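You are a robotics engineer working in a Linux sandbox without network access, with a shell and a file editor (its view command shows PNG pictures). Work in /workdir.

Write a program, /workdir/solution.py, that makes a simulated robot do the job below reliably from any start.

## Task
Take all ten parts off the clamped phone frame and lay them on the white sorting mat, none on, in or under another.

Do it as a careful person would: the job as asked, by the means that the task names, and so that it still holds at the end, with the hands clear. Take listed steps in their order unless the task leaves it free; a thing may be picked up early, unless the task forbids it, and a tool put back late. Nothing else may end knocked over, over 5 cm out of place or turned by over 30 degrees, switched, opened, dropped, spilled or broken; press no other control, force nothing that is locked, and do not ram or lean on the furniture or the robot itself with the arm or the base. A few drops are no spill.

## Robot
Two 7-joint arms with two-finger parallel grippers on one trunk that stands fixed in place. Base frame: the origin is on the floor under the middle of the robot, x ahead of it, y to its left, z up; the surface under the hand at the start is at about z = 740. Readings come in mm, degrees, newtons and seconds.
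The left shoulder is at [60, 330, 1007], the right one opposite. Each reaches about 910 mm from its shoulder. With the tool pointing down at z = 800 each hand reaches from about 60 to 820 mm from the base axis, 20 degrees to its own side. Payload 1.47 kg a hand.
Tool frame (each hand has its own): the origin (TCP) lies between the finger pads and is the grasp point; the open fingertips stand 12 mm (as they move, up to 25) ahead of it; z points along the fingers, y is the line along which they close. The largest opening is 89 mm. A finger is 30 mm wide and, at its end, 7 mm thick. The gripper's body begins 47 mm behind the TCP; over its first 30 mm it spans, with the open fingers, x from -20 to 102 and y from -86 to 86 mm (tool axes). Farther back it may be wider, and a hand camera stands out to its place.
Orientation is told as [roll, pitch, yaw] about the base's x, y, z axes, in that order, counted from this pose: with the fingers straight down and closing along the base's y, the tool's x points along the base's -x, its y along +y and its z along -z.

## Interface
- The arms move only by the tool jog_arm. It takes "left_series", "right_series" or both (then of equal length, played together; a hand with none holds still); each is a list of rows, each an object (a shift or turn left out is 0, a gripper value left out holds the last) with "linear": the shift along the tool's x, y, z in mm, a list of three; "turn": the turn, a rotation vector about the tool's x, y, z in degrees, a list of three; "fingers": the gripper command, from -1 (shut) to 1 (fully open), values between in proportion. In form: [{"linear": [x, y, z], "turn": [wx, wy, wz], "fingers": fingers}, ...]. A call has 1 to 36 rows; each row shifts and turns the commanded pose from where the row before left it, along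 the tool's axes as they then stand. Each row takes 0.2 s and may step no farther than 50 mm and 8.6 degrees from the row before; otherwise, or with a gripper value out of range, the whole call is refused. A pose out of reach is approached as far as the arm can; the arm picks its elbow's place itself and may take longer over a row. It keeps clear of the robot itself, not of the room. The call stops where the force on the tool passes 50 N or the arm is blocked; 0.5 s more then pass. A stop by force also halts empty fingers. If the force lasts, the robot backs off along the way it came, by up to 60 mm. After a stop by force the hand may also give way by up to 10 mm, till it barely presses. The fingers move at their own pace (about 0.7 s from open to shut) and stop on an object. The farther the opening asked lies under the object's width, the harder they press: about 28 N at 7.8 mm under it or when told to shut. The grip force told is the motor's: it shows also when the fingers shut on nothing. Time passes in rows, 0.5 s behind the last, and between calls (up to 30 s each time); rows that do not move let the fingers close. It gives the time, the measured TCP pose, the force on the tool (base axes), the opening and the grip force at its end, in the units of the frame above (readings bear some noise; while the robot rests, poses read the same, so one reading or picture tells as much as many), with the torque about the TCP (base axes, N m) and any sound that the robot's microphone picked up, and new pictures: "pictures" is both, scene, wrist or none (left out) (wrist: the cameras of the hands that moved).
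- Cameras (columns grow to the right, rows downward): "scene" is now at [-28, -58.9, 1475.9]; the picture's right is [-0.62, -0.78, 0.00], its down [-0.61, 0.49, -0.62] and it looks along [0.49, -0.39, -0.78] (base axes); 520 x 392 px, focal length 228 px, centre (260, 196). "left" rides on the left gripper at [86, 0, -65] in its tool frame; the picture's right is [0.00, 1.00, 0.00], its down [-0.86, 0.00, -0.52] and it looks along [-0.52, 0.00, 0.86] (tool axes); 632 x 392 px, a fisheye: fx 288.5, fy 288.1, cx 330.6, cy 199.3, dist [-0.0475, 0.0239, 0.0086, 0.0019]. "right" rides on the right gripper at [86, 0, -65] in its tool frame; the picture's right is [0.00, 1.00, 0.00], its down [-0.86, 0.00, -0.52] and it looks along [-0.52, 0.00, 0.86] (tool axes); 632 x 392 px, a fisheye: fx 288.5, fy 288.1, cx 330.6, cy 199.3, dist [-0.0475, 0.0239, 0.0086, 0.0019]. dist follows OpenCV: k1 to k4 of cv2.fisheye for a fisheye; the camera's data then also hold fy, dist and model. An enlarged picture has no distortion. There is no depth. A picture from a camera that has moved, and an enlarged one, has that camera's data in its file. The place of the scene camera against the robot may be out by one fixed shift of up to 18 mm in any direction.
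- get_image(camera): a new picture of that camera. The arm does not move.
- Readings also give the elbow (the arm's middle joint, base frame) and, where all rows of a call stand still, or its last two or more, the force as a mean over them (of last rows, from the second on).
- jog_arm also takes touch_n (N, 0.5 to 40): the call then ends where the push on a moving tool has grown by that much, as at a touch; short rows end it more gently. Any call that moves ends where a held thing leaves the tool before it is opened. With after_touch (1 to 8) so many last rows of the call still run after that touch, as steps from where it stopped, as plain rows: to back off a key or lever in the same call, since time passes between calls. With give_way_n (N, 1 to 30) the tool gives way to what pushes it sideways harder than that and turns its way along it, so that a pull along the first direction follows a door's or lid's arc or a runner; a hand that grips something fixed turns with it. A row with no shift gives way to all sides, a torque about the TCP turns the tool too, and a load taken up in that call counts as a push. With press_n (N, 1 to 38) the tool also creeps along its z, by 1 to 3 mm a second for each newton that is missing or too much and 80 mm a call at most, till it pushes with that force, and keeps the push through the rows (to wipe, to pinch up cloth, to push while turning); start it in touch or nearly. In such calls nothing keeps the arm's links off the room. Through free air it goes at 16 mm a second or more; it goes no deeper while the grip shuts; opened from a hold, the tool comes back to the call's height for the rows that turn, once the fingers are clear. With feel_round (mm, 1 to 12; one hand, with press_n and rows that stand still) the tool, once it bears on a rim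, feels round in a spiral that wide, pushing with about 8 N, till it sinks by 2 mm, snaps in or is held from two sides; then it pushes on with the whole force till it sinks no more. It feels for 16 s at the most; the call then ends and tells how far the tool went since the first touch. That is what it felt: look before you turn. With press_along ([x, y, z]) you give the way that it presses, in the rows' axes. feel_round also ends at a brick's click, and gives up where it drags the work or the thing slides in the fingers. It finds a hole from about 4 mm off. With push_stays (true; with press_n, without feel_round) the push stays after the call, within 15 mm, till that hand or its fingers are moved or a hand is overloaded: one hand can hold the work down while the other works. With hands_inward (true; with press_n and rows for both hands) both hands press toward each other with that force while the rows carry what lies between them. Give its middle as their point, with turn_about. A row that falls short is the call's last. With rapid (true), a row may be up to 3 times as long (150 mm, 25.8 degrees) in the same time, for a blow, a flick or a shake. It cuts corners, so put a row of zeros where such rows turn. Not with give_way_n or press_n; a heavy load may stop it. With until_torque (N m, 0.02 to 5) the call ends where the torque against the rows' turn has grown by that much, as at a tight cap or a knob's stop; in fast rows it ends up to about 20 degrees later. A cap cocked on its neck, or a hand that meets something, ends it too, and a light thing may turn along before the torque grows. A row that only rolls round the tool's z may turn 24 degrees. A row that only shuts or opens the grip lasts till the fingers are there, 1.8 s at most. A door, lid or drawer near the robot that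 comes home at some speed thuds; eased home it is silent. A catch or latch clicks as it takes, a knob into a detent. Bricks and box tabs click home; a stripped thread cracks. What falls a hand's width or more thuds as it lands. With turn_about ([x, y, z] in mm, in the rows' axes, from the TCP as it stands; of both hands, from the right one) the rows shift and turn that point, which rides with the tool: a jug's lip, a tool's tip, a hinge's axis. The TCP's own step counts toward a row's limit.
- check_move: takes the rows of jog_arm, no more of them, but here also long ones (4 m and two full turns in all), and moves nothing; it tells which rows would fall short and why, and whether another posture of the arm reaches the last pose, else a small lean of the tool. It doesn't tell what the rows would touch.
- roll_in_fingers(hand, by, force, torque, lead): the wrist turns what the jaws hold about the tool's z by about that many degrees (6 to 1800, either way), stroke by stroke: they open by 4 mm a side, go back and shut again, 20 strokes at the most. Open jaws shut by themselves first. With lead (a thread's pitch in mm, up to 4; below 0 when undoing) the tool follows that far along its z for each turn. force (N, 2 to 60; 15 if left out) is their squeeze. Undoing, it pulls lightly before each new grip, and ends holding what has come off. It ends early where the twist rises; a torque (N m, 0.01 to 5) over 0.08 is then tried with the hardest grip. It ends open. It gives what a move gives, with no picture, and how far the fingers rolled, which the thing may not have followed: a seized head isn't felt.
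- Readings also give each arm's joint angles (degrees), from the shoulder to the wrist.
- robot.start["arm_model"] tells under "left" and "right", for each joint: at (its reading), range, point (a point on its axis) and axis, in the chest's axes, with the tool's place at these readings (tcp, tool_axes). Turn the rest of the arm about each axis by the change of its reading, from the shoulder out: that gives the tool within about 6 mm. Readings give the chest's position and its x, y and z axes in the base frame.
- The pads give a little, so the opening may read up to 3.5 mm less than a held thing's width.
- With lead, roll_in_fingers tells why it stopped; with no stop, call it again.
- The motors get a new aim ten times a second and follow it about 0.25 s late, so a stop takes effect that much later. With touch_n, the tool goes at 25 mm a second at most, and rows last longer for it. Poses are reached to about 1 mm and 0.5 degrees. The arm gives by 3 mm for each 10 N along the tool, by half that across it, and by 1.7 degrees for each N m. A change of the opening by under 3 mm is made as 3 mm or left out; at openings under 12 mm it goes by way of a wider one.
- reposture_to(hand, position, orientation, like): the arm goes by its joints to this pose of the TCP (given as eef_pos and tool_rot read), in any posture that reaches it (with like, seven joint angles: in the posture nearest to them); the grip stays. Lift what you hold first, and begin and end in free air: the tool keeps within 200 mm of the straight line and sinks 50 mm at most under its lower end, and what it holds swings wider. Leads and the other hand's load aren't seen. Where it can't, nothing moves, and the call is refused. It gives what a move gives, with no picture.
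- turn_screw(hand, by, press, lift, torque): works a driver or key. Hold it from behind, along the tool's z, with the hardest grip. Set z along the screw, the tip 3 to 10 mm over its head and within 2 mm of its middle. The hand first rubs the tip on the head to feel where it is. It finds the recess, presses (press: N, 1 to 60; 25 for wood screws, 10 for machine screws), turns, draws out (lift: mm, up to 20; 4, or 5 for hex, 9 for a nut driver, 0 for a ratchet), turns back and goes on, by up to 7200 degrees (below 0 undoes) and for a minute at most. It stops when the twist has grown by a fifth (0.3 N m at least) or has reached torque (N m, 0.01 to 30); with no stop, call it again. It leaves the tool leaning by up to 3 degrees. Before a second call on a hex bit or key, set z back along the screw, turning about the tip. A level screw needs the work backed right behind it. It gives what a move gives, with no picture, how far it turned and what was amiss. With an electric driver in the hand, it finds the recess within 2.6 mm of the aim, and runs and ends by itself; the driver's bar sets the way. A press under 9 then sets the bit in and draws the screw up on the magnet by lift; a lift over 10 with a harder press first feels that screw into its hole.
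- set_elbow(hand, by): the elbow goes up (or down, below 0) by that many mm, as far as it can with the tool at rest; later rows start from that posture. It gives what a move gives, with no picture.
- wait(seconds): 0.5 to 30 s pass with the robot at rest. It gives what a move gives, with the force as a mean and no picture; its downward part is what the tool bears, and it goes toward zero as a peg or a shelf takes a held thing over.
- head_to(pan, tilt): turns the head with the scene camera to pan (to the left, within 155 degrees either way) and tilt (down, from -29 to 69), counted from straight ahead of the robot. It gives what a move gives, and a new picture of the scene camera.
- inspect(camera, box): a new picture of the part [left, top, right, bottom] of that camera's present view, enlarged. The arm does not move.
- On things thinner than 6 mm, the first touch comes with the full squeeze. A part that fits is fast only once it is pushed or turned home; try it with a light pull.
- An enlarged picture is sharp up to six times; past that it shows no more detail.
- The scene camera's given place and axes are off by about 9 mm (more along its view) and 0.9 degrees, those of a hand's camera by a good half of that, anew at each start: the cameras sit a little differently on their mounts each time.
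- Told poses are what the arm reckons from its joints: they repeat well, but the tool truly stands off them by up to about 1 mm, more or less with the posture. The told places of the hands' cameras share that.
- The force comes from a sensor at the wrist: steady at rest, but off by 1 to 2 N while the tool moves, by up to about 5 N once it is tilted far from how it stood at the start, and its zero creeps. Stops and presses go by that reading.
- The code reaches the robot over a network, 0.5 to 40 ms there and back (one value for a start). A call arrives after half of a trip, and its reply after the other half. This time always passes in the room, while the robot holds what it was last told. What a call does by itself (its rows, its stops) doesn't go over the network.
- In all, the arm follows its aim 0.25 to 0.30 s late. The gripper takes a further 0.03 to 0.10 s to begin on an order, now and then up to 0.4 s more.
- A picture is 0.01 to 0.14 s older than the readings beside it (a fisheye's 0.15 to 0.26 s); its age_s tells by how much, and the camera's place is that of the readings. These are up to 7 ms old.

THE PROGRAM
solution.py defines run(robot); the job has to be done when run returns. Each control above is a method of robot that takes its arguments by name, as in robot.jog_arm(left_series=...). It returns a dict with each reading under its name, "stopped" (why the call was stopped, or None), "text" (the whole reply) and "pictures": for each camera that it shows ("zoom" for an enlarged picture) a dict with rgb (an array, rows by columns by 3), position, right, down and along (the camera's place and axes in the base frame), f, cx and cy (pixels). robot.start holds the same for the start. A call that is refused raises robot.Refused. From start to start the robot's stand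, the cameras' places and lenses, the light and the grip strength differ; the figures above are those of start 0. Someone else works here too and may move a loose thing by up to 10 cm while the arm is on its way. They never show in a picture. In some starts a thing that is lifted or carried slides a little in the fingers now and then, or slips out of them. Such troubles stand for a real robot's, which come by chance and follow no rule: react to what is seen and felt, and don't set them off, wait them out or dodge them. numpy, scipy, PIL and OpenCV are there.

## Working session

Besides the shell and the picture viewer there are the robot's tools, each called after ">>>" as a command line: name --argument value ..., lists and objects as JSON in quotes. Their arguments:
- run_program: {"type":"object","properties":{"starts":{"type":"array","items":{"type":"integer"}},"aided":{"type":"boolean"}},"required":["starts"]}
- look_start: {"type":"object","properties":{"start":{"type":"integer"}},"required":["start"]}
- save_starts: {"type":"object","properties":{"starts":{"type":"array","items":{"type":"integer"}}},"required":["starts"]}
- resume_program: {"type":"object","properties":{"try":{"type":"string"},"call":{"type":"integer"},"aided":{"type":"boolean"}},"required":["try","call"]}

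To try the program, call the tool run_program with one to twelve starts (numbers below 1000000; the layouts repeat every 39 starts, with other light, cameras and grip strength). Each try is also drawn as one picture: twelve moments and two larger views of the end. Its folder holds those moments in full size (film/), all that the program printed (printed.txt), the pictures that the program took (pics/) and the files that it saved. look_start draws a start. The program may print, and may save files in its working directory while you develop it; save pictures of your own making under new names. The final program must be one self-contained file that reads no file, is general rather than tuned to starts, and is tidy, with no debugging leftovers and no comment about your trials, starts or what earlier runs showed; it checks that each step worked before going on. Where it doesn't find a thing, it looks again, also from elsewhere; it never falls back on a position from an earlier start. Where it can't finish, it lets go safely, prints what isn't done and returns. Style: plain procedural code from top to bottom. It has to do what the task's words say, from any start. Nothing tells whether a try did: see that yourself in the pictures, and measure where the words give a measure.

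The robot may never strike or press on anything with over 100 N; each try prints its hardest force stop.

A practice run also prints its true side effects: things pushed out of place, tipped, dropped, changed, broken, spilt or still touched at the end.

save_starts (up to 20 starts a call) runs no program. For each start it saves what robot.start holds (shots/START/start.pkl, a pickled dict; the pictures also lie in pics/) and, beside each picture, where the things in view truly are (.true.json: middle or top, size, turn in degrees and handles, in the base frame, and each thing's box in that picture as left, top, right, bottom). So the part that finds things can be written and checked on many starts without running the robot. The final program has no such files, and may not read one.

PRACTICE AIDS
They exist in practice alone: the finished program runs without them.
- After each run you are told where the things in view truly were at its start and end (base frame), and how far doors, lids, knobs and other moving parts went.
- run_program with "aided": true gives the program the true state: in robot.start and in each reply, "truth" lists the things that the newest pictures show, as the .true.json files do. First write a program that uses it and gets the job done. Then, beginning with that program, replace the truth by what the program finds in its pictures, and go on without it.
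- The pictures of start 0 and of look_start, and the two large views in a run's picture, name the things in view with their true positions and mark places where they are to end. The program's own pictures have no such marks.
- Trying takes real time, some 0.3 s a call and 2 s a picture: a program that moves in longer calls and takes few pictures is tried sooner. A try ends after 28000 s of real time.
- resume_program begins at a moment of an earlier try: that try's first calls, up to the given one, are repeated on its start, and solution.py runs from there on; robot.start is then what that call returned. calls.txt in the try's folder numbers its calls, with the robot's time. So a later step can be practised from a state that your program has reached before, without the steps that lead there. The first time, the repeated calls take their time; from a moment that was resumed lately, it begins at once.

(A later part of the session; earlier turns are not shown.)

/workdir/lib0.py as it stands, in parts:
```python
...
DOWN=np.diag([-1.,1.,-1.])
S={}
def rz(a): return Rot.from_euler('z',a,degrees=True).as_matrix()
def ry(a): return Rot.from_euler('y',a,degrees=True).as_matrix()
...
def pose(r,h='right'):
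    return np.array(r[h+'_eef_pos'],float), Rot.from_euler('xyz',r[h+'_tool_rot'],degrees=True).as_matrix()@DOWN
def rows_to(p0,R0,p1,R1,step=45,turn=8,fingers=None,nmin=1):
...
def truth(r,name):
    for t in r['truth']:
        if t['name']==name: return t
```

View /workdir/v/a.png

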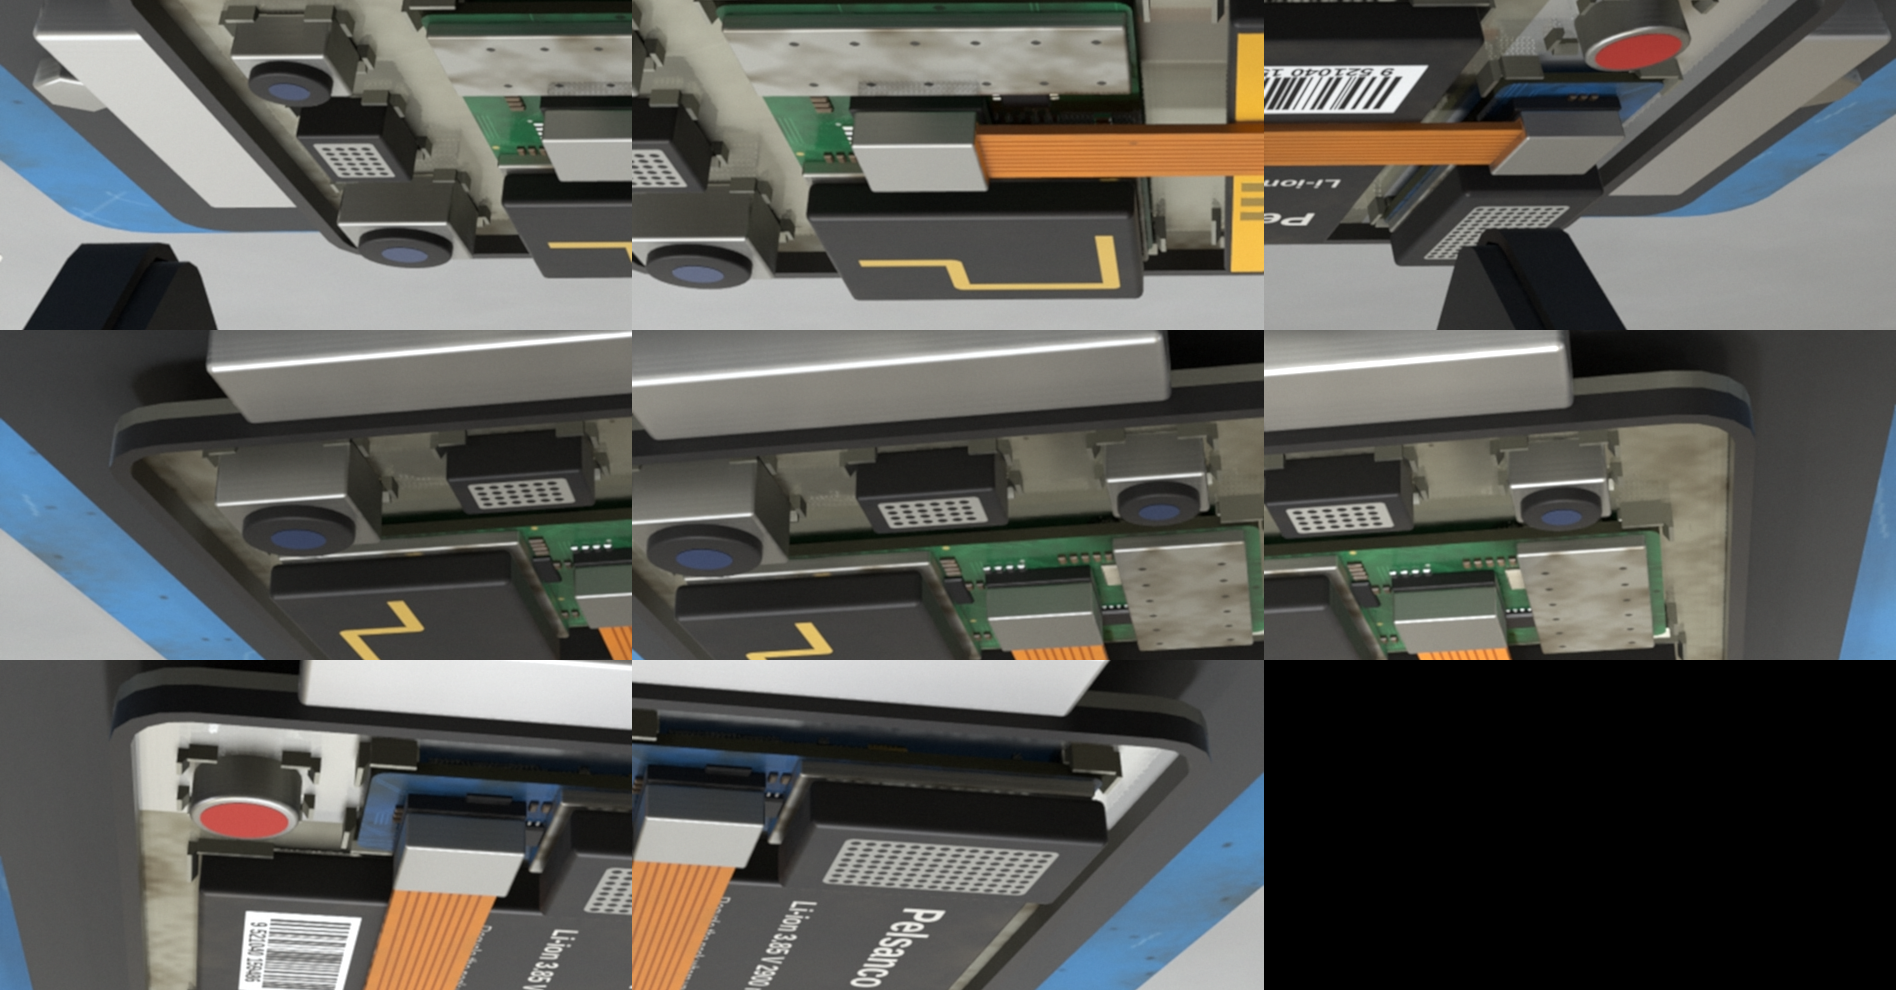

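```bash
cd /workdir; cat > body.py <<'E'
def run(robot):
    r=S['r']=robot.start
    p,R=pose(r)
    def go(p1,R1,tag,extra=0,step=45,**kw):
        nonlocal p,R
        p1=np.array(p1,float)
        rows=rows_to(p,R,p1,R1,step=step)+[{}]*extra
        r=robot.jog_arm(right_series=rows,**kw); p,R=p1,R1
        q,Q=pose(r)
        print(tag,np.round(p1,1),'err',np.round(q-p1,2),np.round(Rot.from_matrix(Q@R1.T).as_rotvec(degrees=True),2),r['t'],r['right_joint angles'])
        return r
    go([430,-450,850],DOWN,'far')
    for i in range(3): go(p,R,'zero')
    for i in range(2):
        r=robot.wait(seconds=1); print('wait',np.round(pose(r)[0]-p,2))
    for i in range(6): go(p+[0.3,0,0],R,'x+.3')
    for i in range(6): go(p+[-0.3,0,0],R,'x-.3')
    for i in range(4): go(p+[0,1,0],R,'y+1')
    for i in range(4): go(p+[0,-1,0],R,'y-1')
    for i in range(4): go(p+[0,0,-5],R,'z-5')
    for i in range(4): go(p+[0,0,-0.3],R,'z-.3')
    for i in range(4): go(p+[0,0,0.3],R,'z+.3')
    for i in range(3):
        go(p+[0,0,30],R,'z+30'); go(p+[0,0,-30],R,'z-30')
    for i in range(2):
        go(p+[0,0,30],R,'z+30 s',step=3); go(p+[0,0,-30],R,'z-30 s',step=3,touch_n=3)
    for i in range(2):
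        go(p+[0,100,0],R,'y+100',extra=4); go(p+[0,-100,0],R,'y-100',extra=4)
    for w in [40,38,36,20,17,15,13,11,14,12]:
        r=robot.jog_arm(right_series=[{'fingers':w/44.45-1}]); print(w,r['right_width'],r['t'],np.round(pose(r)[0]-p,2))
E
cat lib0.py body.py > solution.py
```

```text
(no output)
```

>>> run_program --starts '[0]'

```text
start 0: the program ran to its end; ended at 67 s after 62 calls; force stops 0; side effects: none; picture: runs/005_start0/film.png
truly, at the start (base frame, mm): white sorting mat top [414.0, -550.0, 740.0], turned 90.0 degrees; blue charging board middle [436.0, -188.0, 764.0], turned -90.0 degrees; vibration motor middle [402.0, -188.0, 764.0], turned -90.0 degrees; green main board middle [429.0, -286.0, 764.0], turned -90.0 degrees; earpiece middle [429.0, -317.0, 764.0], turned -90.0 degrees; small camera module middle [408.0, -317.0, 765.0], turned -90.0 degrees; large camera module middle [451.0, -317.0, 765.0], turned -90.0 degrees; black pouch battery middle [429.0, -233.0, 764.0], turned -90.0 degrees; orange ribbon connector middle [422.0, -239.0, 768.0], turned -90.0 degrees; loudspeaker module middle [445.0, -188.0, 768.0], turned -90.0 degrees; antenna cover middle [446.0, -286.0, 768.0], turned -90.0 degrees; clamped phone frame middle [429.0, -250.0, 755.0], turned -90.0 degrees; blue work board middle [424.0, -250.0, 743.0], turned -90.0 degrees
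truly, at the end (base frame, mm): white sorting mat top [414.0, -550.0, 740.0], turned 90.0 degrees; blue charging board middle [436.0, -188.0, 764.0], turned -90.0 degrees; vibration motor middle [402.0, -188.0, 764.0], turned -90.0 degrees; green main board middle [429.0, -286.0, 764.0], turned -90.0 degrees; earpiece middle [429.0, -317.0, 764.0], turned -90.0 degrees; small camera module middle [408.0, -317.0, 765.0], turned -90.0 degrees; large camera module middle [451.0, -317.0, 765.0], turned -90.0 degrees; black pouch battery middle [429.0, -233.0, 764.0], turned -90.0 degrees; orange ribbon connector middle [422.0, -239.0, 768.0], turned -90.0 degrees; loudspeaker module middle [445.0, -188.0, 768.0], turned -90.0 degrees; antenna cover middle [446.0, -286.0, 768.0], turned -90.0 degrees; clamped phone frame middle [429.0, -250.0, 755.0], turned -90.0 degrees; blue work board middle [424.0, -250.0, 743.0], turned -90.0 degrees
3.9, -2.4, 46.1, 144.4, 2.7, 37.3, 159.8]
z-.3 [ 430.  -450.   828.8] err [ 0.  -0.2  0.2] [-0.1 -0.   0.2] 29.1 [-63.9, -2.4, 46.1, 144.4, 2.7, 37.3, 159.8]
z+.3 [ 430.  -450.   829.1] err [ 0.  -0.2 -0.2] [-0.1 -0.   0.2] 29.9 [-63.9, -2.4, 46.1, 144.4, 2.7, 37.3, 159.8]
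z+.3 [ 430.  -450.   829.4] err [ 0.  -0.2 -0.5] [-0.1 -0.   0.2] 30.7 [-63.9, -2.4, 46.1, 144.4, 2.7, 37.3, 159.8]
z+.3 [ 430.  -450.   829.7] err [ 0.  -0.4  0.5] [-0.1 -0.   0.2] 31.4 [-63.9, -2.6, 46.1, 144.3, 2.9, 37.5, 159.6]
z+.3 [ 430. -450.  830.] err [ 0.  -0.3  0. ] [-0.1 -0.   0.2] 32.2 [-63.9, -2.6, 46.1, 144.3, 2.9, 37.5, 159.6]
z+30 [ 430. -450.  860.] err [-0.2  0.   0.3] [-0.1 -0.   0.2] 33.1 [-62.6, -8.4, 44.6, 142.7, 8.4, 43.6, 155.4]
z-30 [ 430. -450.  830.] err [0.2 0.3 0.1] [-0.   0.1  0.2] 33.9 [-63.5, -2.5, 45.8, 144.3, 2.9, 37.6, 159.7]
z+30 [ 430. -450.  860.] err [-0.6  0.2 -0.1] [-0.1 -0.   0.2] 34.7 [-62.2, -8.3, 44.3, 142.8, 8.3, 43.5, 155.5]
z-30 [ 430. -450.  830.] err [ 0.3  0.  -0.2] [-0.   0.1  0.2] 35.5 [-63.1, -2.4, 45.4, 144.2, 2.8, 37.6, 159.8]
z+30 [ 430. -450.  860.] err [-0.6 -0.1  0.2] [-0.1 -0.   0.2] 36.2 [-61.9, -8.3, 43.9, 142.8, 8.2, 43.5, 155.6]
z-30 [ 430. -450.  830.] err [-0.5 -0.1  0.6] [-0.1 -0.   0.2] 37.2 [-62.7, -2.7, 44.9, 144.4, 3.0, 37.6, 159.5]
z+30 s [ 430. -450.  860.] err [ 0.2  0.  -0.3] [-0.1 -0.   0.2] 39.8 [-61.4, -8.0, 43.5, 142.7, 7.9, 43.4, 155.8]
z-30 s [ 430. -450.  830.] err [-0.2  0.1  0.5] [-0.1 -0.   0.2] 42.3 [-62.0, -2.7, 44.2, 144.4, 3.0, 37.6, 159.6]
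z+30 s [ 430. -450.  860.] err [-0.4 -0.6  0.2] [-0.1 -0.   0.2] 44.9 [-65.4, -8.7, 47.4, 142.7, 9.2, 43.6, 154.8]
z-30 s [ 430. -450.  830.] err [ 0.2 -0.2  0.1] [-0.1 -0.   0.2] 47.5 [-66.3, -2.6, 48.6, 144.3, 3.2, 37.5, 159.5]
y+100 [ 430. -350.  830.] err [-0.5 -0.5  0.1] [0.  0.  0.1] 49.5 [-56.8, -8.8, 54.5, 147.9, 11.6, 37.8, 168.1]
y-100 [ 430. -450.  830.] err [ 0.  -0.5 -0.1] [0.  0.  0.1] 51.5 [-64.0, -2.6, 46.2, 144.3, 3.0, 37.5, 159.7]
y+100 [ 430. -350.  830.] err [ 0.  -0.6  0.4] [0.  0.  0.1] 53.4 [-58.0, -8.9, 55.7, 147.8, 12.0, 37.9, 167.8]
y-100 [ 430. -450.  830.] err [-0.3 -0.5  0.4] [0.  0.  0.1] 55.4 [-65.3, -2.8, 47.4, 144.4, 3.3, 37.5, 159.4]
40 39.6 56.6 [-0.2 -0.5  0.5]
38 39.6 57.4 [-0.2 -0.5  0.5]
36 35.6 58.1 [-0.2 -0.5  0.5]
20 19.6 59.1 [-0.2 -0.5  0.5]
17 16.7 60.5 [-0.2 -0.5  0.5]
15 16.7 61.2 [-0.2 -0.5  0.5]
13 12.8 62.5 [-0.2 -0.5  0.5]
11 11.2 63.9 [-0.2 -0.5  0.5]
14 14.3 65.2 [-0.2 -0.5  0.5]
12 11.2 66.5 [-0.2 -0.5  0.5]
```

```bash
cd /workdir; cat runs/005_start0/printed.txt | cut -c1-170
```

```text
far [ 430. -450.  850.] err [ 0.3  0.3 -0.1] [-0.   0.1  0.2] 1.9 [-63.6, -6.4, 45.8, 143.1, 6.8, 41.6, 156.8]
zero [ 430. -450.  850.] err [0.3 0.1 0.1] [-0.1 -0.   0.2] 2.7 [-63.6, -6.5, 45.8, 143.2, 6.9, 41.5, 156.7]
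zero [ 430. -450.  850.] err [0.3 0.1 0.1] [-0.1 -0.   0.2] 3.5 [-63.6, -6.5, 45.8, 143.2, 6.9, 41.5, 156.7]
zero [ 430. -450.  850.] err [0.3 0.1 0.1] [-0.1 -0.   0.2] 4.3 [-63.6, -6.5, 45.8, 143.2, 6.9, 41.5, 156.7]
wait [0.3 0.1 0.1]
wait [0.3 0.1 0.1]
x+.3 [ 430.3 -450.   850. ] err [0.  0.1 0.1] [-0.1 -0.   0.2] 8.1 [-63.6, -6.5, 45.8, 143.2, 6.9, 41.5, 156.7]
x+.3 [ 430.6 -450.   850. ] err [-0.3  0.1  0.1] [-0.1 -0.   0.2] 8.9 [-63.6, -6.5, 45.8, 143.2, 6.9, 41.5, 156.7]
x+.3 [ 430.9 -450.   850. ] err [-0.6  0.1  0.1] [-0.1 -0.   0.2] 9.7 [-63.6, -6.5, 45.8, 143.2, 6.9, 41.5, 156.7]
x+.3 [ 431.2 -450.   850. ] err [-0.1 -0.4  0. ] [-0.1 -0.   0.2] 10.4 [-63.7, -6.2, 45.8, 143.0, 6.6, 41.5, 156.8]
x+.3 [ 431.5 -450.   850. ] err [-0.5 -0.4  0. ] [-0.1 -0.   0.2] 11.2 [-63.6, -6.2, 45.8, 143.0, 6.6, 41.5, 156.8]
x+.3 [ 431.8 -450.   850. ] err [-0.8 -0.4  0. ] [-0.1 -0.   0.2] 12.0 [-63.6, -6.2, 45.8, 143.0, 6.6, 41.5, 156.8]
x-.3 [ 431.5 -450.   850. ] err [-0.5 -0.4  0. ] [-0.1 -0.   0.2] 12.8 [-63.6, -6.2, 45.8, 143.0, 6.6, 41.5, 156.8]
x-.3 [ 431.2 -450.   850. ] err [-0.2 -0.4  0. ] [-0.1 -0.   0.2] 13.6 [-63.6, -6.2, 45.8, 143.0, 6.6, 41.5, 156.8]
x-.3 [ 430.9 -450.   850. ] err [ 0.1 -0.4  0. ] [-0.1 -0.   0.2] 14.3 [-63.6, -6.2, 45.8, 143.0, 6.6, 41.5, 156.8]
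x-.3 [ 430.6 -450.   850. ] err [-0.1  0.1  0.1] [-0.1 -0.   0.2] 15.1 [-63.5, -6.5, 45.8, 143.2, 6.9, 41.5, 156.7]
x-.3 [ 430.3 -450.   850. ] err [0.3 0.1 0.1] [-0.1 -0.   0.2] 15.9 [-63.6, -6.5, 45.8, 143.2, 6.9, 41.5, 156.7]
x-.3 [ 430. -450.  850.] err [0.6 0.1 0.1] [-0.1 -0.   0.2] 16.7 [-63.6, -6.5, 45.8, 143.2, 6.9, 41.5, 156.7]
y+1 [ 430. -449.  850.] err [-0.5 -0.3  0.3] [-0.1 -0.   0.2] 17.4 [-63.4, -6.7, 45.7, 143.4, 7.1, 41.5, 156.5]
y+1 [ 430. -448.  850.] err [ 0.1 -0.5  0. ] [-0.1 -0.   0.2] 18.2 [-63.4, -6.6, 45.8, 143.3, 7.0, 41.5, 156.7]
y+1 [ 430. -447.  850.] err [-0.1  0.1  0.1] [-0.1 -0.   0.2] 19.0 [-63.3, -6.8, 45.9, 143.4, 7.2, 41.5, 156.8]
y+1 [ 430. -446.  850.] err [ 0.  -1.1  0.1] [-0.1 -0.   0.2] 19.8 [-63.3, -6.8, 45.9, 143.4, 7.2, 41.5, 156.8]
y-1 [ 430. -447.  850.] err [ 0.  -0.3  0.1] [-0.1 -0.   0.2] 20.6 [-63.3, -6.7, 45.8, 143.4, 7.2, 41.5, 156.8]
y-1 [ 430. -448.  850.] err [-0.6  0.   0.1] [-0.1 -0.   0.2] 21.3 [-63.3, -6.8, 45.7, 143.5, 7.3, 41.5, 156.6]
y-1 [ 430. -449.  850.] err [-0.3 -0.7  0.1] [-0.1 -0.   0.2] 22.1 [-63.4, -6.6, 45.6, 143.3, 7.0, 41.5, 156.6]
y-1 [ 430. -450.  850.] err [-0.4  0.4  0.1] [-0.1 -0.   0.2] 22.9 [-63.4, -6.6, 45.6, 143.4, 7.0, 41.5, 156.6]
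z-5 [ 430. -450.  845.] err [ 0.   0.1 -0.2] [-0.   0.1  0.2] 23.7 [-63.6, -5.6, 45.9, 143.6, 6.1, 40.5, 157.3]
z-5 [ 430. -450.  840.] err [-0.1 -0.4 -0.3] [-0.1 -0.   0.2] 24.4 [-63.7, -4.6, 46.0, 143.9, 5.1, 39.5, 158.0]
z-5 [ 430. -450.  835.] err [ 0.  -0.4  0.3] [-0.   0.1  0.2] 25.2 [-63.8, -3.6, 46.1, 144.1, 4.1, 38.6, 158.7]
z-5 [ 430. -450.  830.] err [ 0.2 -0.4 -0.2] [-0.1 -0.   0.2] 26.0 [-63.9, -2.6, 46.1, 144.3, 2.9, 37.5, 159.6]
z-.3 [ 430.  -450.   829.7] err [ 0.1 -0.4  0.3] [-0.1 -0.   0.2] 26.8 [-63.9, -2.6, 46.1, 144.3, 3.0, 37.5, 159.6]
z-.3 [ 430.  -450.   829.4] err [ 0.1 -0.4  0.5] [-0.1 -0.   0.2] 27.6 [-63.9, -2.6, 46.1, 144.3, 3.0, 37.5, 159.6]
z-.3 [ 430.  -450.   829.1] err [ 0.  -0.2 -0.3] [0.  0.  0.2] 28.3 [-63.9, -2.4, 46.1, 144.4, 2.7, 37.3, 159.8]
z-.3 [ 430.  -450.   828.8] err [ 0.  -0.2  0.2] [-0.1 -0.   0.2] 29.1 [-63.9, -2.4, 46.1, 144.4, 2.7, 37.3, 159.8]
z+.3 [ 430.  -450.   829.1] err [ 0.  -0.2 -0.2] [-0.1 -0.   0.2] 29.9 [-63.9, -2.4, 46.1, 144.4, 2.7, 37.3, 159.8]
z+.3 [ 430.  -450.   829.4] err [ 0.  -0.2 -0.5] [-0.1 -0.   0.2] 30.7 [-63.9, -2.4, 46.1, 144.4, 2.7, 37.3, 159.8]
z+.3 [ 430.  -450.   829.7] err [ 0.  -0.4  0.5] [-0.1 -0.   0.2] 31.4 [-63.9, -2.6, 46.1, 144.3, 2.9, 37.5, 159.6]
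z+.3 [ 430. -450.  830.] err [ 0.  -0.3  0. ] [-0.1 -0.   0.2] 32.2 [-63.9, -2.6, 46.1, 144.3, 2.9, 37.5, 159.6]
z+30 [ 430. -450.  860.] err [-0.2  0.   0.3] [-0.1 -0.   0.2] 33.1 [-62.6, -8.4, 44.6, 142.7, 8.4, 43.6, 155.4]
z-30 [ 430. -450.  830.] err [0.2 0.3 0.1] [-0.   0.1  0.2] 33.9 [-63.5, -2.5, 45.8, 144.3, 2.9, 37.6, 159.7]
z+30 [ 430. -450.  860.] err [-0.6  0.2 -0.1] [-0.1 -0.   0.2] 34.7 [-62.2, -8.3, 44.3, 142.8, 8.3, 43.5, 155.5]
z-30 [ 430. -450.  830.] err [ 0.3  0.  -0.2] [-0.   0.1  0.2] 35.5 [-63.1, -2.4, 45.4, 144.2, 2.8, 37.6, 159.8]
z+30 [ 430. -450.  860.] err [-0.6 -0.1  0.2] [-0.1 -0.   0.2] 36.2 [-61.9, -8.3, 43.9, 142.8, 8.2, 43.5, 155.6]
z-30 [ 430. -450.  830.] err [-0.5 -0.1  0.6] [-0.1 -0.   0.2] 37.2 [-62.7, -2.7, 44.9, 144.4, 3.0, 37.6, 159.5]
z+30 s [ 430. -450.  860.] err [ 0.2  0.  -0.3] [-0.1 -0.   0.2] 39.8 [-61.4, -8.0, 43.5, 142.7, 7.9, 43.4, 155.8]
z-30 s [ 430. -450.  830.] err [-0.2  0.1  0.5] [-0.1 -0.   0.2] 42.3 [-62.0, -2.7, 44.2, 144.4, 3.0, 37.6, 159.6]
z+30 s [ 430. -450.  860.] err [-0.4 -0.6  0.2] [-0.1 -0.   0.2] 44.9 [-65.4, -8.7, 47.4, 142.7, 9.2, 43.6, 154.8]
z-30 s [ 430. -450.  830.] err [ 0.2 -0.2  0.1] [-0.1 -0.   0.2] 47.5 [-66.3, -2.6, 48.6, 144.3, 3.2, 37.5, 159.5]
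y+100 [ 430. -350.  830.] err [-0.5 -0.5  0.1] [0.  0.  0.1] 49.5 [-56.8, -8.8, 54.5, 147.9, 11.6, 37.8, 168.1]
y-100 [ 430. -450.  830.] err [ 0.  -0.5 -0.1] [0.  0.  0.1] 51.5 [-64.0, -2.6, 46.2, 144.3, 3.0, 37.5, 159.7]
y+100 [ 430. -350.  830.] err [ 0.  -0.6  0.4] [0.  0.  0.1] 53.4 [-58.0, -8.9, 55.7, 147.8, 12.0, 37.9, 167.8]
y-100 [ 430. -450.  830.] err [-0.3 -0.5  0.4] [0.  0.  0.1] 55.4 [-65.3, -2.8, 47.4, 144.4, 3.3, 37.5, 159.4]
40 39.6 56.6 [-0.2 -0.5  0.5]
38 39.6 57.4 [-0.2 -0.5  0.5]
36 35.6 58.1 [-0.2 -0.5  0.5]
20 19.6 59.1 [-0.2 -0.5  0.5]
17 16.7 60.5 [-0.2 -0.5  0.5]
15 16.7 61.2 [-0.2 -0.5  0.5]
13 12.8 62.5 [-0.2 -0.5  0.5]
11 11.2 63.9 [-0.2 -0.5  0.5]
14 14.3 65.2 [-0.2 -0.5  0.5]
12 11.2 66.5 [-0.2 -0.5  0.5]
```

```bash
cd /workdir; cat >> lib0.py <<'E'
def tip(w): return 12.0+np.sqrt(55**2-(w/2-8.985)**2)-42.04
def fing(w): return float(np.clip((w+0.4)/44.45-1,-1,1))
C={}
def init(robot):
    S['r']=robot.start
    for h in ('left','right'): C[h]=pose(robot.start,h)
def go(robot,p,R,h='right',w=None,step=45,extra=0,**kw):
    p=np.array(p,float)
    rows=rows_to(*C[h],p,R,fingers=None if w is None else (-1 if w<0 else fing(w)),step=step)+[{}]*extra
    while rows:
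        r=S['r']=robot.jog_arm(**{h+'_series':rows[:36]},**kw); rows=rows[36:]
        if r['stopped']: break
    if r['stopped']:
        p0=C[h][0]; d=(p-p0)/max(1e-9,np.linalg.norm(p-p0)); C[h]=(p0+d*((pose(r,h)[0]-p0)@d),R)
    else: C[h]=(p,R)
    return r
def grip(robot,w,h='right'):
    r=S['r']=robot.jog_arm(**{h+'_series':[{'fingers':-1 if w<0 else fing(w)}]}); return r
E
cat > body.py <<'E'
def run(robot):
    init(robot)
    go(robot,C['left'][0]+np.array([0,300,0]),DOWN,h='left')
    def down(x,y,R,w,z0=775,tag=''):
        go(robot,[*C['right'][0][:2],z0+25],C['right'][1])
        go(robot,[x,y,z0+25],R,w=w); grip(robot,w)
        r=go(robot,[x,y,z0+25-36],R,step=1,touch_n=2)
        print(tag,'down',x,y,r['right_eef_pos'],'tipz',round(r['right_eef_pos'][2]-tip(r['right_width']),2),r['right_force'],bool(r['stopped']))
        return r['right_eef_pos'][2]-tip(r['right_width'])
    Y=rz(-90)@DOWN
    down(320,-250,Y,-1,tag='table')
    down(355,-250,Y,-1,tag='board')
    down(429,-450,Y,-1,tag='mat')
    zb=down(378,-250,Y,-1,tag='clamp base')
    down(388,-250,Y,-1,tag='rim')
    down(429,-339,DOWN,-1,tag='jaw')
    down(445,-235,Y,-1,z0=778,tag='battery')
    for R,tag,half in [(Y,'thick',7),(DOWN,'wide',15)]:
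      for depth in ([1,2.5,5] if tag=='thick' else [1,4]):
        xs=[]
        for sgn in (-1,1):
            x0=429+sgn*(54+half+6)
            go(robot,[*C['right'][0][:2],800],C['right'][1]); go(robot,[x0,-250,800],R)
            go(robot,[x0,-250,zb-depth+tip(0)],R)
            r=go(robot,[x0-sgn*14,-250,zb-depth+tip(0)],R,step=0.5,touch_n=2)
            print(tag,depth,r['right_eef_pos'],r['right_tool_rot'],r['right_force'],bool(r['stopped'])); p,Q=pose(r); xs.append((p+Q[:,2]*tip(0))[0])
            go(robot,[x0,-250,zb-depth+tip(0)],R)
        print('   ->',tag,depth,'total',xs[1]-xs[0]-108,'mid',np.mean(xs))
    go(robot,[*C['right'][0][:2],850],C['right'][1])
    go(robot,[429,-550,800],DOWN,w=30,extra=4,pictures='wrist')
    robot.inspect(camera='right',box=[230,150,430,350])
    r=robot.jog_arm(right_series=[{'fingers':-1}]*5,pictures='wrist')
    robot.inspect(camera='right',box=[230,150,430,350])
E
cat lib0.py body.py > solution.py
```

```text
(no output)
```

>>> run_program --starts '[0]'

```text
start 0: the program ran to its end; ended at 186 s after 84 calls; force stops 0; side effects: none; picture: runs/006_start0/film.png
truly, at the start (base frame, mm): white sorting mat top [414.0, -550.0, 740.0], turned 90.0 degrees; blue charging board middle [436.0, -188.0, 764.0], turned -90.0 degrees; vibration motor middle [402.0, -188.0, 764.0], turned -90.0 degrees; green main board middle [429.0, -286.0, 764.0], turned -90.0 degrees; earpiece middle [429.0, -317.0, 764.0], turned -90.0 degrees; small camera module middle [408.0, -317.0, 765.0], turned -90.0 degrees; large camera module middle [451.0, -317.0, 765.0], turned -90.0 degrees; black pouch battery middle [429.0, -233.0, 764.0], turned -90.0 degrees; orange ribbon connector middle [422.0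, -239.0, 768.0], turned -90.0 degrees; loudspeaker module middle [445.0, -188.0, 768.0], turned -90.0 degrees; antenna cover middle [446.0, -286.0, 768.0], turned -90.0 degrees; clamped phone frame middle [429.0, -250.0, 755.0], turned -90.0 degrees; blue work board middle [424.0, -250.0, 743.0], turned -90.0 degrees
truly, at the end (base frame, mm): white sorting mat top [414.0, -550.0, 740.0], turned 90.0 degrees; blue charging board middle [436.0, -188.0, 764.0], turned -90.0 degrees; vibration motor middle [402.0, -188.0, 764.0], turned -90.0 degrees; green main board middle [429.0, -286.0, 764.0], turned -90.0 degrees; earpiece middle [429.0, -317.0, 764.0], turned -90.0 degrees; small camera module middle [408.0, -317.0, 765.0], turned -90.0 degrees; large camera module middle [451.0, -317.0, 765.0], turned -90.0 degrees; black pouch battery middle [429.0, -233.0, 764.0], turned -90.0 degrees; orange ribbon connector middle [422.0, -239.0, 768.0], turned -90.0 degrees; loudspeaker module middle [445.0, -188.0, 768.0], turned -90.0 degrees; antenna cover middle [446.0, -286.0, 768.0], turned -90.0 degrees; clamped phone frame middle [429.0, -250.0, 755.0], turned -90.0 degrees; blue work board middle [424.0, -250.0, 743.0], turned -90.0 degrees
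table down 320 -250 [289.2, -366.9, 799.8] tipz 775.58 [0.1, -0.2, 0.1] False
board down 355 -250 [307.0, -336.4, 806.2] tipz 781.98 [-0.1, -0.2, 0.1] False
mat down 429 -450 [517.5, -370.1, 806.2] tipz 781.98 [0.0, -0.5, 0.4] False
clamp base down 378 -250 [317.6, -316.6, 805.9] tipz 781.68 [0.2, -0.5, 0.2] False
rim down 388 -250 [322.9, -307.8, 806.0] tipz 781.78 [0.1, -0.5, 0.1] False
jaw down 429 -339 [419.9, -315.5, 806.7] tipz 782.48 [0.1, -0.4, 0.1] False
battery down 445 -235 [337.9, -250.7, 809.4] tipz 785.18 [0.0, -0.4, 0.1] False
thick 1 [316.4, -318.5, 847.3] [0.1, 0.1, -29.5] [0.0, -0.5, -0.1] False
thick 1 [368.9, -225.1, 847.2] [0.0, 0.1, -29.5] [0.0, -0.1, 0.0] False
   -> thick 1 total -55.52081667997027 mid 342.6236150817488
thick 2.5 [316.4, -317.6, 845.3] [0.0, 0.1, -29.5] [0.1, -0.6, 0.1] False
thick 2.5 [368.7, -225.7, 845.6] [0.0, 0.1, -29.5] [0.2, -0.1, 0.2] False
   -> thick 2.5 total -55.69999999999999 mid 342.5132067417637
thick 5 [316.2, -318.0, 843.2] [0.0, 0.1, -29.5] [-0.2, -0.6, 0.2] False
thick 5 [368.9, -225.0, 842.9] [0.0, 0.1, -29.5] [0.3, -0.2, 0.0] False
   -> thick 5 total -55.30000000000001 mid 342.5132067417637
wide 1 [312.6, -323.9, 846.8] [0.2, -0.1, 60.5] [-0.2, -0.5, 0.1] False
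wide 1 [373.2, -218.1, 847.0] [0.2, 0.0, 60.5] [0.2, -0.3, 0.1] False
   -> wide 1 total -47.420816497108945 mid 342.8368218441605
wide 4 [313.3, -324.7, 843.9] [0.2, -0.1, 60.5] [-0.3, -0.3, 0.1] False
wide 4 [372.8, -218.5, 844.0] [0.2, 0.0, 60.5] [0.2, -0.1, -0.2] False
   -> wide 4 total -48.52081649710891 mid 342.98682184416054
```

```bash
cd /workdir; cat runs/006_start0/printed.txt | cut -c1-170;  python3 -c "
import cv2,numpy as np,glob
z=[cv2.imread(f) for f in sorted(glob.glob('runs/006_start0/pics/*zoom.png'))]
cv2.imwrite('v/a.png',np.hstack(z))
"
```

```text
table down 320 -250 [289.2, -366.9, 799.8] tipz 775.58 [0.1, -0.2, 0.1] False
board down 355 -250 [307.0, -336.4, 806.2] tipz 781.98 [-0.1, -0.2, 0.1] False
mat down 429 -450 [517.5, -370.1, 806.2] tipz 781.98 [0.0, -0.5, 0.4] False
clamp base down 378 -250 [317.6, -316.6, 805.9] tipz 781.68 [0.2, -0.5, 0.2] False
rim down 388 -250 [322.9, -307.8, 806.0] tipz 781.78 [0.1, -0.5, 0.1] False
jaw down 429 -339 [419.9, -315.5, 806.7] tipz 782.48 [0.1, -0.4, 0.1] False
battery down 445 -235 [337.9, -250.7, 809.4] tipz 785.18 [0.0, -0.4, 0.1] False
thick 1 [316.4, -318.5, 847.3] [0.1, 0.1, -29.5] [0.0, -0.5, -0.1] False
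thick 1 [368.9, -225.1, 847.2] [0.0, 0.1, -29.5] [0.0, -0.1, 0.0] False
   -> thick 1 total -55.52081667997027 mid 342.6236150817488
thick 2.5 [316.4, -317.6, 845.3] [0.0, 0.1, -29.5] [0.1, -0.6, 0.1] False
thick 2.5 [368.7, -225.7, 845.6] [0.0, 0.1, -29.5] [0.2, -0.1, 0.2] False
   -> thick 2.5 total -55.69999999999999 mid 342.5132067417637
thick 5 [316.2, -318.0, 843.2] [0.0, 0.1, -29.5] [-0.2, -0.6, 0.2] False
thick 5 [368.9, -225.0, 842.9] [0.0, 0.1, -29.5] [0.3, -0.2, 0.0] False
   -> thick 5 total -55.30000000000001 mid 342.5132067417637
wide 1 [312.6, -323.9, 846.8] [0.2, -0.1, 60.5] [-0.2, -0.5, 0.1] False
wide 1 [373.2, -218.1, 847.0] [0.2, 0.0, 60.5] [0.2, -0.3, 0.1] False
   -> wide 1 total -47.420816497108945 mid 342.8368218441605
wide 4 [313.3, -324.7, 843.9] [0.2, -0.1, 60.5] [-0.3, -0.3, 0.1] False
wide 4 [372.8, -218.5, 844.0] [0.2, 0.0, 60.5] [0.2, -0.1, -0.2] False
   -> wide 4 total -48.52081649710891 mid 342.98682184416054
```

View /workdir/v/a.png

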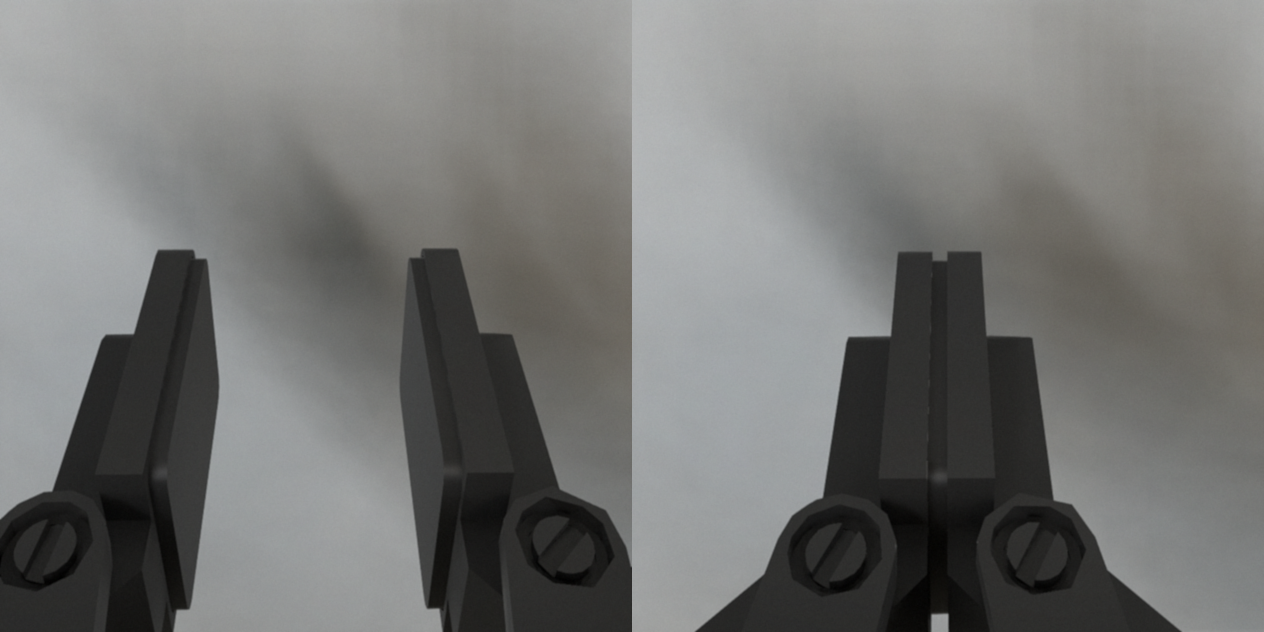

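```bash
cd /workdir; python3 - <<'E'
s=open('body.py').read()
s=s.replace("    Y=rz(-90)@DOWN\n","""    r=go(robot,[400,-400,900],rz(-90)@DOWN); print(r['text'],r['stopped'])
    C['right']=pose(r); go(robot,[400,-400,900],DOWN)
    Y=rz(90)@DOWN
""")
s=s.replace("go(robot,[429,-550,800],DOWN,w=30,extra=4,pictures='wrist')","return")
open('body.py','w').write(s)
E
cat lib0.py body.py > solution.py
```

```text
(no output)
```

>>> run_program --starts '[0]'

```text
start 0: the program ran to its end; ended at 156 s after 82 calls; force stops 0; side effects: none; picture: runs/007_start0/film.png
truly, at the start (base frame, mm): white sorting mat top [414.0, -550.0, 740.0], turned 90.0 degrees; blue charging board middle [436.0, -188.0, 764.0], turned -90.0 degrees; vibration motor middle [402.0, -188.0, 764.0], turned -90.0 degrees; green main board middle [429.0, -286.0, 764.0], turned -90.0 degrees; earpiece middle [429.0, -317.0, 764.0], turned -90.0 degrees; small camera module middle [408.0, -317.0, 765.0], turned -90.0 degrees; large camera module middle [451.0, -317.0, 765.0], turned -90.0 degrees; black pouch battery middle [429.0, -233.0, 764.0], turned -90.0 degrees; orange ribbon connector middle [422.0, -239.0, 768.0], turned -90.0 degrees; loudspeaker module middle [445.0, -188.0, 768.0], turned -90.0 degrees; antenna cover middle [446.0, -286.0, 768.0], turned -90.0 degrees; clamped phone frame middle [429.0, -250.0, 755.0], turned -90.0 degrees; blue work board middle [424.0, -250.0, 743.0], turned -90.0 degrees
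truly, at the end (base frame, mm): white sorting mat top [414.0, -550.0, 740.0], turned 90.0 degrees; blue charging board middle [436.0, -188.0, 764.0], turned -90.0 degrees; vibration motor middle [402.0, -188.0, 764.0], turned -90.0 degrees; green main board middle [429.0, -286.0, 764.0], turned -90.0 degrees; earpiece middle [429.0, -317.0, 764.0], turned -90.0 degrees; small camera module middle [408.0, -317.0, 765.0], turned -90.0 degrees; large camera module middle [451.0, -317.0, 765.0], turned -90.0 degrees; black pouch battery middle [429.0, -233.0, 764.0], turned -90.0 degrees; orange ribbon connector middle [422.0, -239.0, 768.0], turned -90.0 degrees; loudspeaker module middle [445.0, -188.0, 768.0], turned -90.0 degrees; antenna cover middle [446.0, -286.0, 768.0], turned -90.0 degrees; clamped phone frame middle [429.0, -250.0, 755.0], turned -90.0 degrees; blue work board middle [424.0, -250.0, 743.0], turned -90.0 degrees
t: 4.9
left_eef_pos: [462.4, 270.0, 998.1]
left_tool_rot: [0.0, 0.0, 0.1]
left_force: [-0.1, -0.5, 0.1]
left_wrist_torque: [0.08, -0.01, 0.0]
left_width: 88.9
left_grip_force: 0.0
left_joint angles: [13.0, -13.2, -4.2, 125.6, -1.0, 67.5, -170.6]
left_elbow: [45.0, 337.1, 1304.0]
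right_eef_pos: [377.8, -405.5, 919.4]
right_tool_rot: [0.0, 0.1, -74.8]
right_force: [-0.1, -0.3, 0.1]
right_wrist_torque: [0.04, -0.01, 0.01]
right_width: 88.9
right_grip_force: 0.0
right_joint angles: [-123.9, -115.7, 49.4, 139.6, 76.4, 135.4, 175.3]
right_elbow: [248.0, -121.1, 909.9]
right hand out of reach, approached as far as the arm can: row 11 (row 11: joint 2, 7 at its end (1 is at the shoulder); short by 16.0 mm and 8.0 degrees)
right joints allow a turn about the tool's z of: [0.0, -360.0]
chest position: [-0.0, 0.1, 1007.2]
chest axes: [[1.0, 0.0, 0.0], [0.0, 1.0, 0.0], [0.0, 0.0, 1.0]]
head pan, tilt: [-38.5, 51.6] None
table down 320 -250 [320.0, -249.4, 764.9] tipz 740.68 [0.0, -0.2, 0.1] False
board down 355 -250 [355.2, -249.5, 770.4] tipz 746.18 [0.0, -0.4, 0.7] True
mat down 429 -450 [429.1, -449.3, 764.5] tipz 740.28 [0.3, -0.2, 0.4] True
clamp base down 378 -250 [378.6, -249.3, 780.4] tipz 756.18 [-2.0, -0.3, 6.3] True
rim down 388 -250 [388.5, -249.3, 788.6] tipz 764.38 [0.1, -0.3, 0.3] True
jaw down 429 -339 [429.2, -338.4, 787.5] tipz 763.28 [0.4, -0.3, 0.1] True
battery down 445 -235 [445.4, -234.2, 791.1] tipz 766.88 [0.1, -0.3, 0.4] True
thick 1 [370.0, -249.6, 779.0] [0.2, 0.0, 90.1] [-0.3, -0.1, -0.1] True
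thick 1 [482.0, -249.7, 779.2] [0.2, 0.0, 90.1] [0.0, -0.2, 0.3] False
   -> thick 1 total 4.0 mid 425.9154526216595
thick 2.5 [368.9, -249.9, 778.0] [0.1, 0.0, 90.1] [-0.4, -0.2, 1.2] True
thick 2.5 [489.2, -249.8, 778.4] [0.1, 0.0, 90.1] [0.7, -0.3, 0.4] True
   -> thick 2.5 total 12.300000000000011 mid 429.0077262464431
thick 5 [368.6, -250.0, 775.1] [0.2, 0.0, 90.2] [-0.6, -0.2, 0.2] True
thick 5 [489.8, -249.5, 775.5] [0.1, 0.0, 90.1] [0.6, -0.4, 0.3] True
   -> thick 5 total 13.24227323846452 mid 429.1365896272109
wide 1 [360.2, -249.7, 779.3] [-0.2, 0.1, 0.0] [-0.4, 0.0, 0.3] True
wide 1 [489.4, -249.7, 779.1] [0.1, 0.1, 0.1] [0.2, -0.2, 0.0] False
   -> wide 1 total 21.199926089533108 mid 424.7576894843695
wide 4 [360.0, -249.6, 776.4] [0.2, 0.1, 0.1] [-0.4, -0.2, 0.2] True
wide 4 [497.7, -249.2, 776.5] [0.2, 0.1, 0.1] [0.7, -0.4, 0.1] True
   -> wide 4 total 29.69999999999999 mid 428.80757894082683
```

```bash
cd /workdir; grep -v "^left" runs/007_start0/printed.txt | cut -c1-400 | head -20
```

```text
t: 4.9
right_eef_pos: [377.8, -405.5, 919.4]
right_tool_rot: [0.0, 0.1, -74.8]
right_force: [-0.1, -0.3, 0.1]
right_wrist_torque: [0.04, -0.01, 0.01]
right_width: 88.9
right_grip_force: 0.0
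right_joint angles: [-123.9, -115.7, 49.4, 139.6, 76.4, 135.4, 175.3]
right_elbow: [248.0, -121.1, 909.9]
right hand out of reach, approached as far as the arm can: row 11 (row 11: joint 2, 7 at its end (1 is at the shoulder); short by 16.0 mm and 8.0 degrees)
right joints allow a turn about the tool's z of: [0.0, -360.0]
chest position: [-0.0, 0.1, 1007.2]
chest axes: [[1.0, 0.0, 0.0], [0.0, 1.0, 0.0], [0.0, 0.0, 1.0]]
head pan, tilt: [-38.5, 51.6] None
table down 320 -250 [320.0, -249.4, 764.9] tipz 740.68 [0.0, -0.2, 0.1] False
board down 355 -250 [355.2, -249.5, 770.4] tipz 746.18 [0.0, -0.4, 0.7] True
mat down 429 -450 [429.1, -449.3, 764.5] tipz 740.28 [0.3, -0.2, 0.4] True
clamp base down 378 -250 [378.6, -249.3, 780.4] tipz 756.18 [-2.0, -0.3, 6.3] True
rim down 388 -250 [388.5, -249.3, 788.6] tipz 764.38 [0.1, -0.3, 0.3] True
jaw down 429 -339 [429.2, -338.4, 787.5] tipz 763.28 [0.4, -0.3, 0.1] True
```

```bash
cd /workdir; cat > body.py <<'E'
PLAN=[('loudspeaker module',(-62,17),'u',17,767.2,(0,0)),
('orange ribbon connector',(-65,-7),'v',11,766.3,(-100,-100)),
('antenna cover',(36,17),'v',26,766.3,(-80,-40)),
('black pouch battery',(-17,0),'v',62,764,(-70,50)),
('green main board',(36,0),'v',60,764,(20,50)),
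('blue charging board',(-62,14),'u',18,764,(70,-20)),
('vibration motor',(-62,-27),'u',10,764,(70,-90)),
('small camera module',(67,-25),'u',9,764,(110,-90)),
('earpiece',(67,-3),'u',9,764,(110,-20)),
('large camera module',(67,22),'u',13,764,(110,50))]
def run(robot):
    init(robot)
    go(robot,C['left'][0]+np.array([0,300,0]),DOWN,h='left')
    W=lambda u,v,z: np.array([429+v,-250-u,z])
    out=[]
    for name,(u,v),ax,w,z,(mu,mv) in PLAN:
        R=rz(0 if ax=='u' else 90)@DOWN
        w0=w+5
        go(robot,W(u,v,815),R,w=w0)
        r=go(robot,W(u,v,z+4+tip(w0)),R,extra=2)
        r=go(robot,W(u,v,z-2+tip(w0)),R,step=1,touch_n=2)
        print(name,'down',r['right_eef_pos'],r['right_width'],'tipz',round(r['right_eef_pos'][2]-tip(r['right_width']),2),r['right_force'],bool(r['stopped']))
        r=grip(robot,-1)
        print('   shut',r['right_eef_pos'],r['right_width'],r['right_grip_force'],'tipz',round(r['right_eef_pos'][2]-tip(r['right_width']),2),r['right_force'],r['right_wrist_torque'])
        p=C['right'][0]
        r=go(robot,p+[0,0,3],R,step=1)
        print('   lift3',r['right_eef_pos'],r['right_width'],r['right_grip_force'],r['right_force'],r['stopped'])
        r=go(robot,p+[0,0,20],R,step=5,pictures='wrist')
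        print('   lift',r['right_eef_pos'],r['right_width'],r['right_grip_force'],r['right_force'],r['stopped'],truth(r,name))
        r=robot.inspect(camera='right',box=[200,100,460,360])
        q=np.array([414+mv,-550-mu,p[2]+20])
        r=go(robot,q,R,step=30)
        print('   carried',r['right_width'],r['stopped'])
        q[2]=740+tip(w)+8
        r=go(robot,q,R)
        r=go(robot,q-[0,0,10],R,step=1,touch_n=2)
        print('   set','tipz',round(r['right_eef_pos'][2]-tip(r['right_width']),2),r['right_width'],r['right_force'],r['stopped'])
        grip(robot,w+8)
        r=go(robot,C['right'][0]+[0,0,45],R,step=15)
    go(robot,[429,-250,835],ry(31)@DOWN,w=89,extra=3,pictures='wrist')
    robot.inspect(camera='right',box=[200,110,460,290])
    go(robot,[469,-550,920],ry(31)@DOWN,extra=3,pictures='wrist')
    robot.inspect(camera='right',box=[170,40,490,360])
E
cat lib0.py body.py > solution.py
```

```text
(no output)
```

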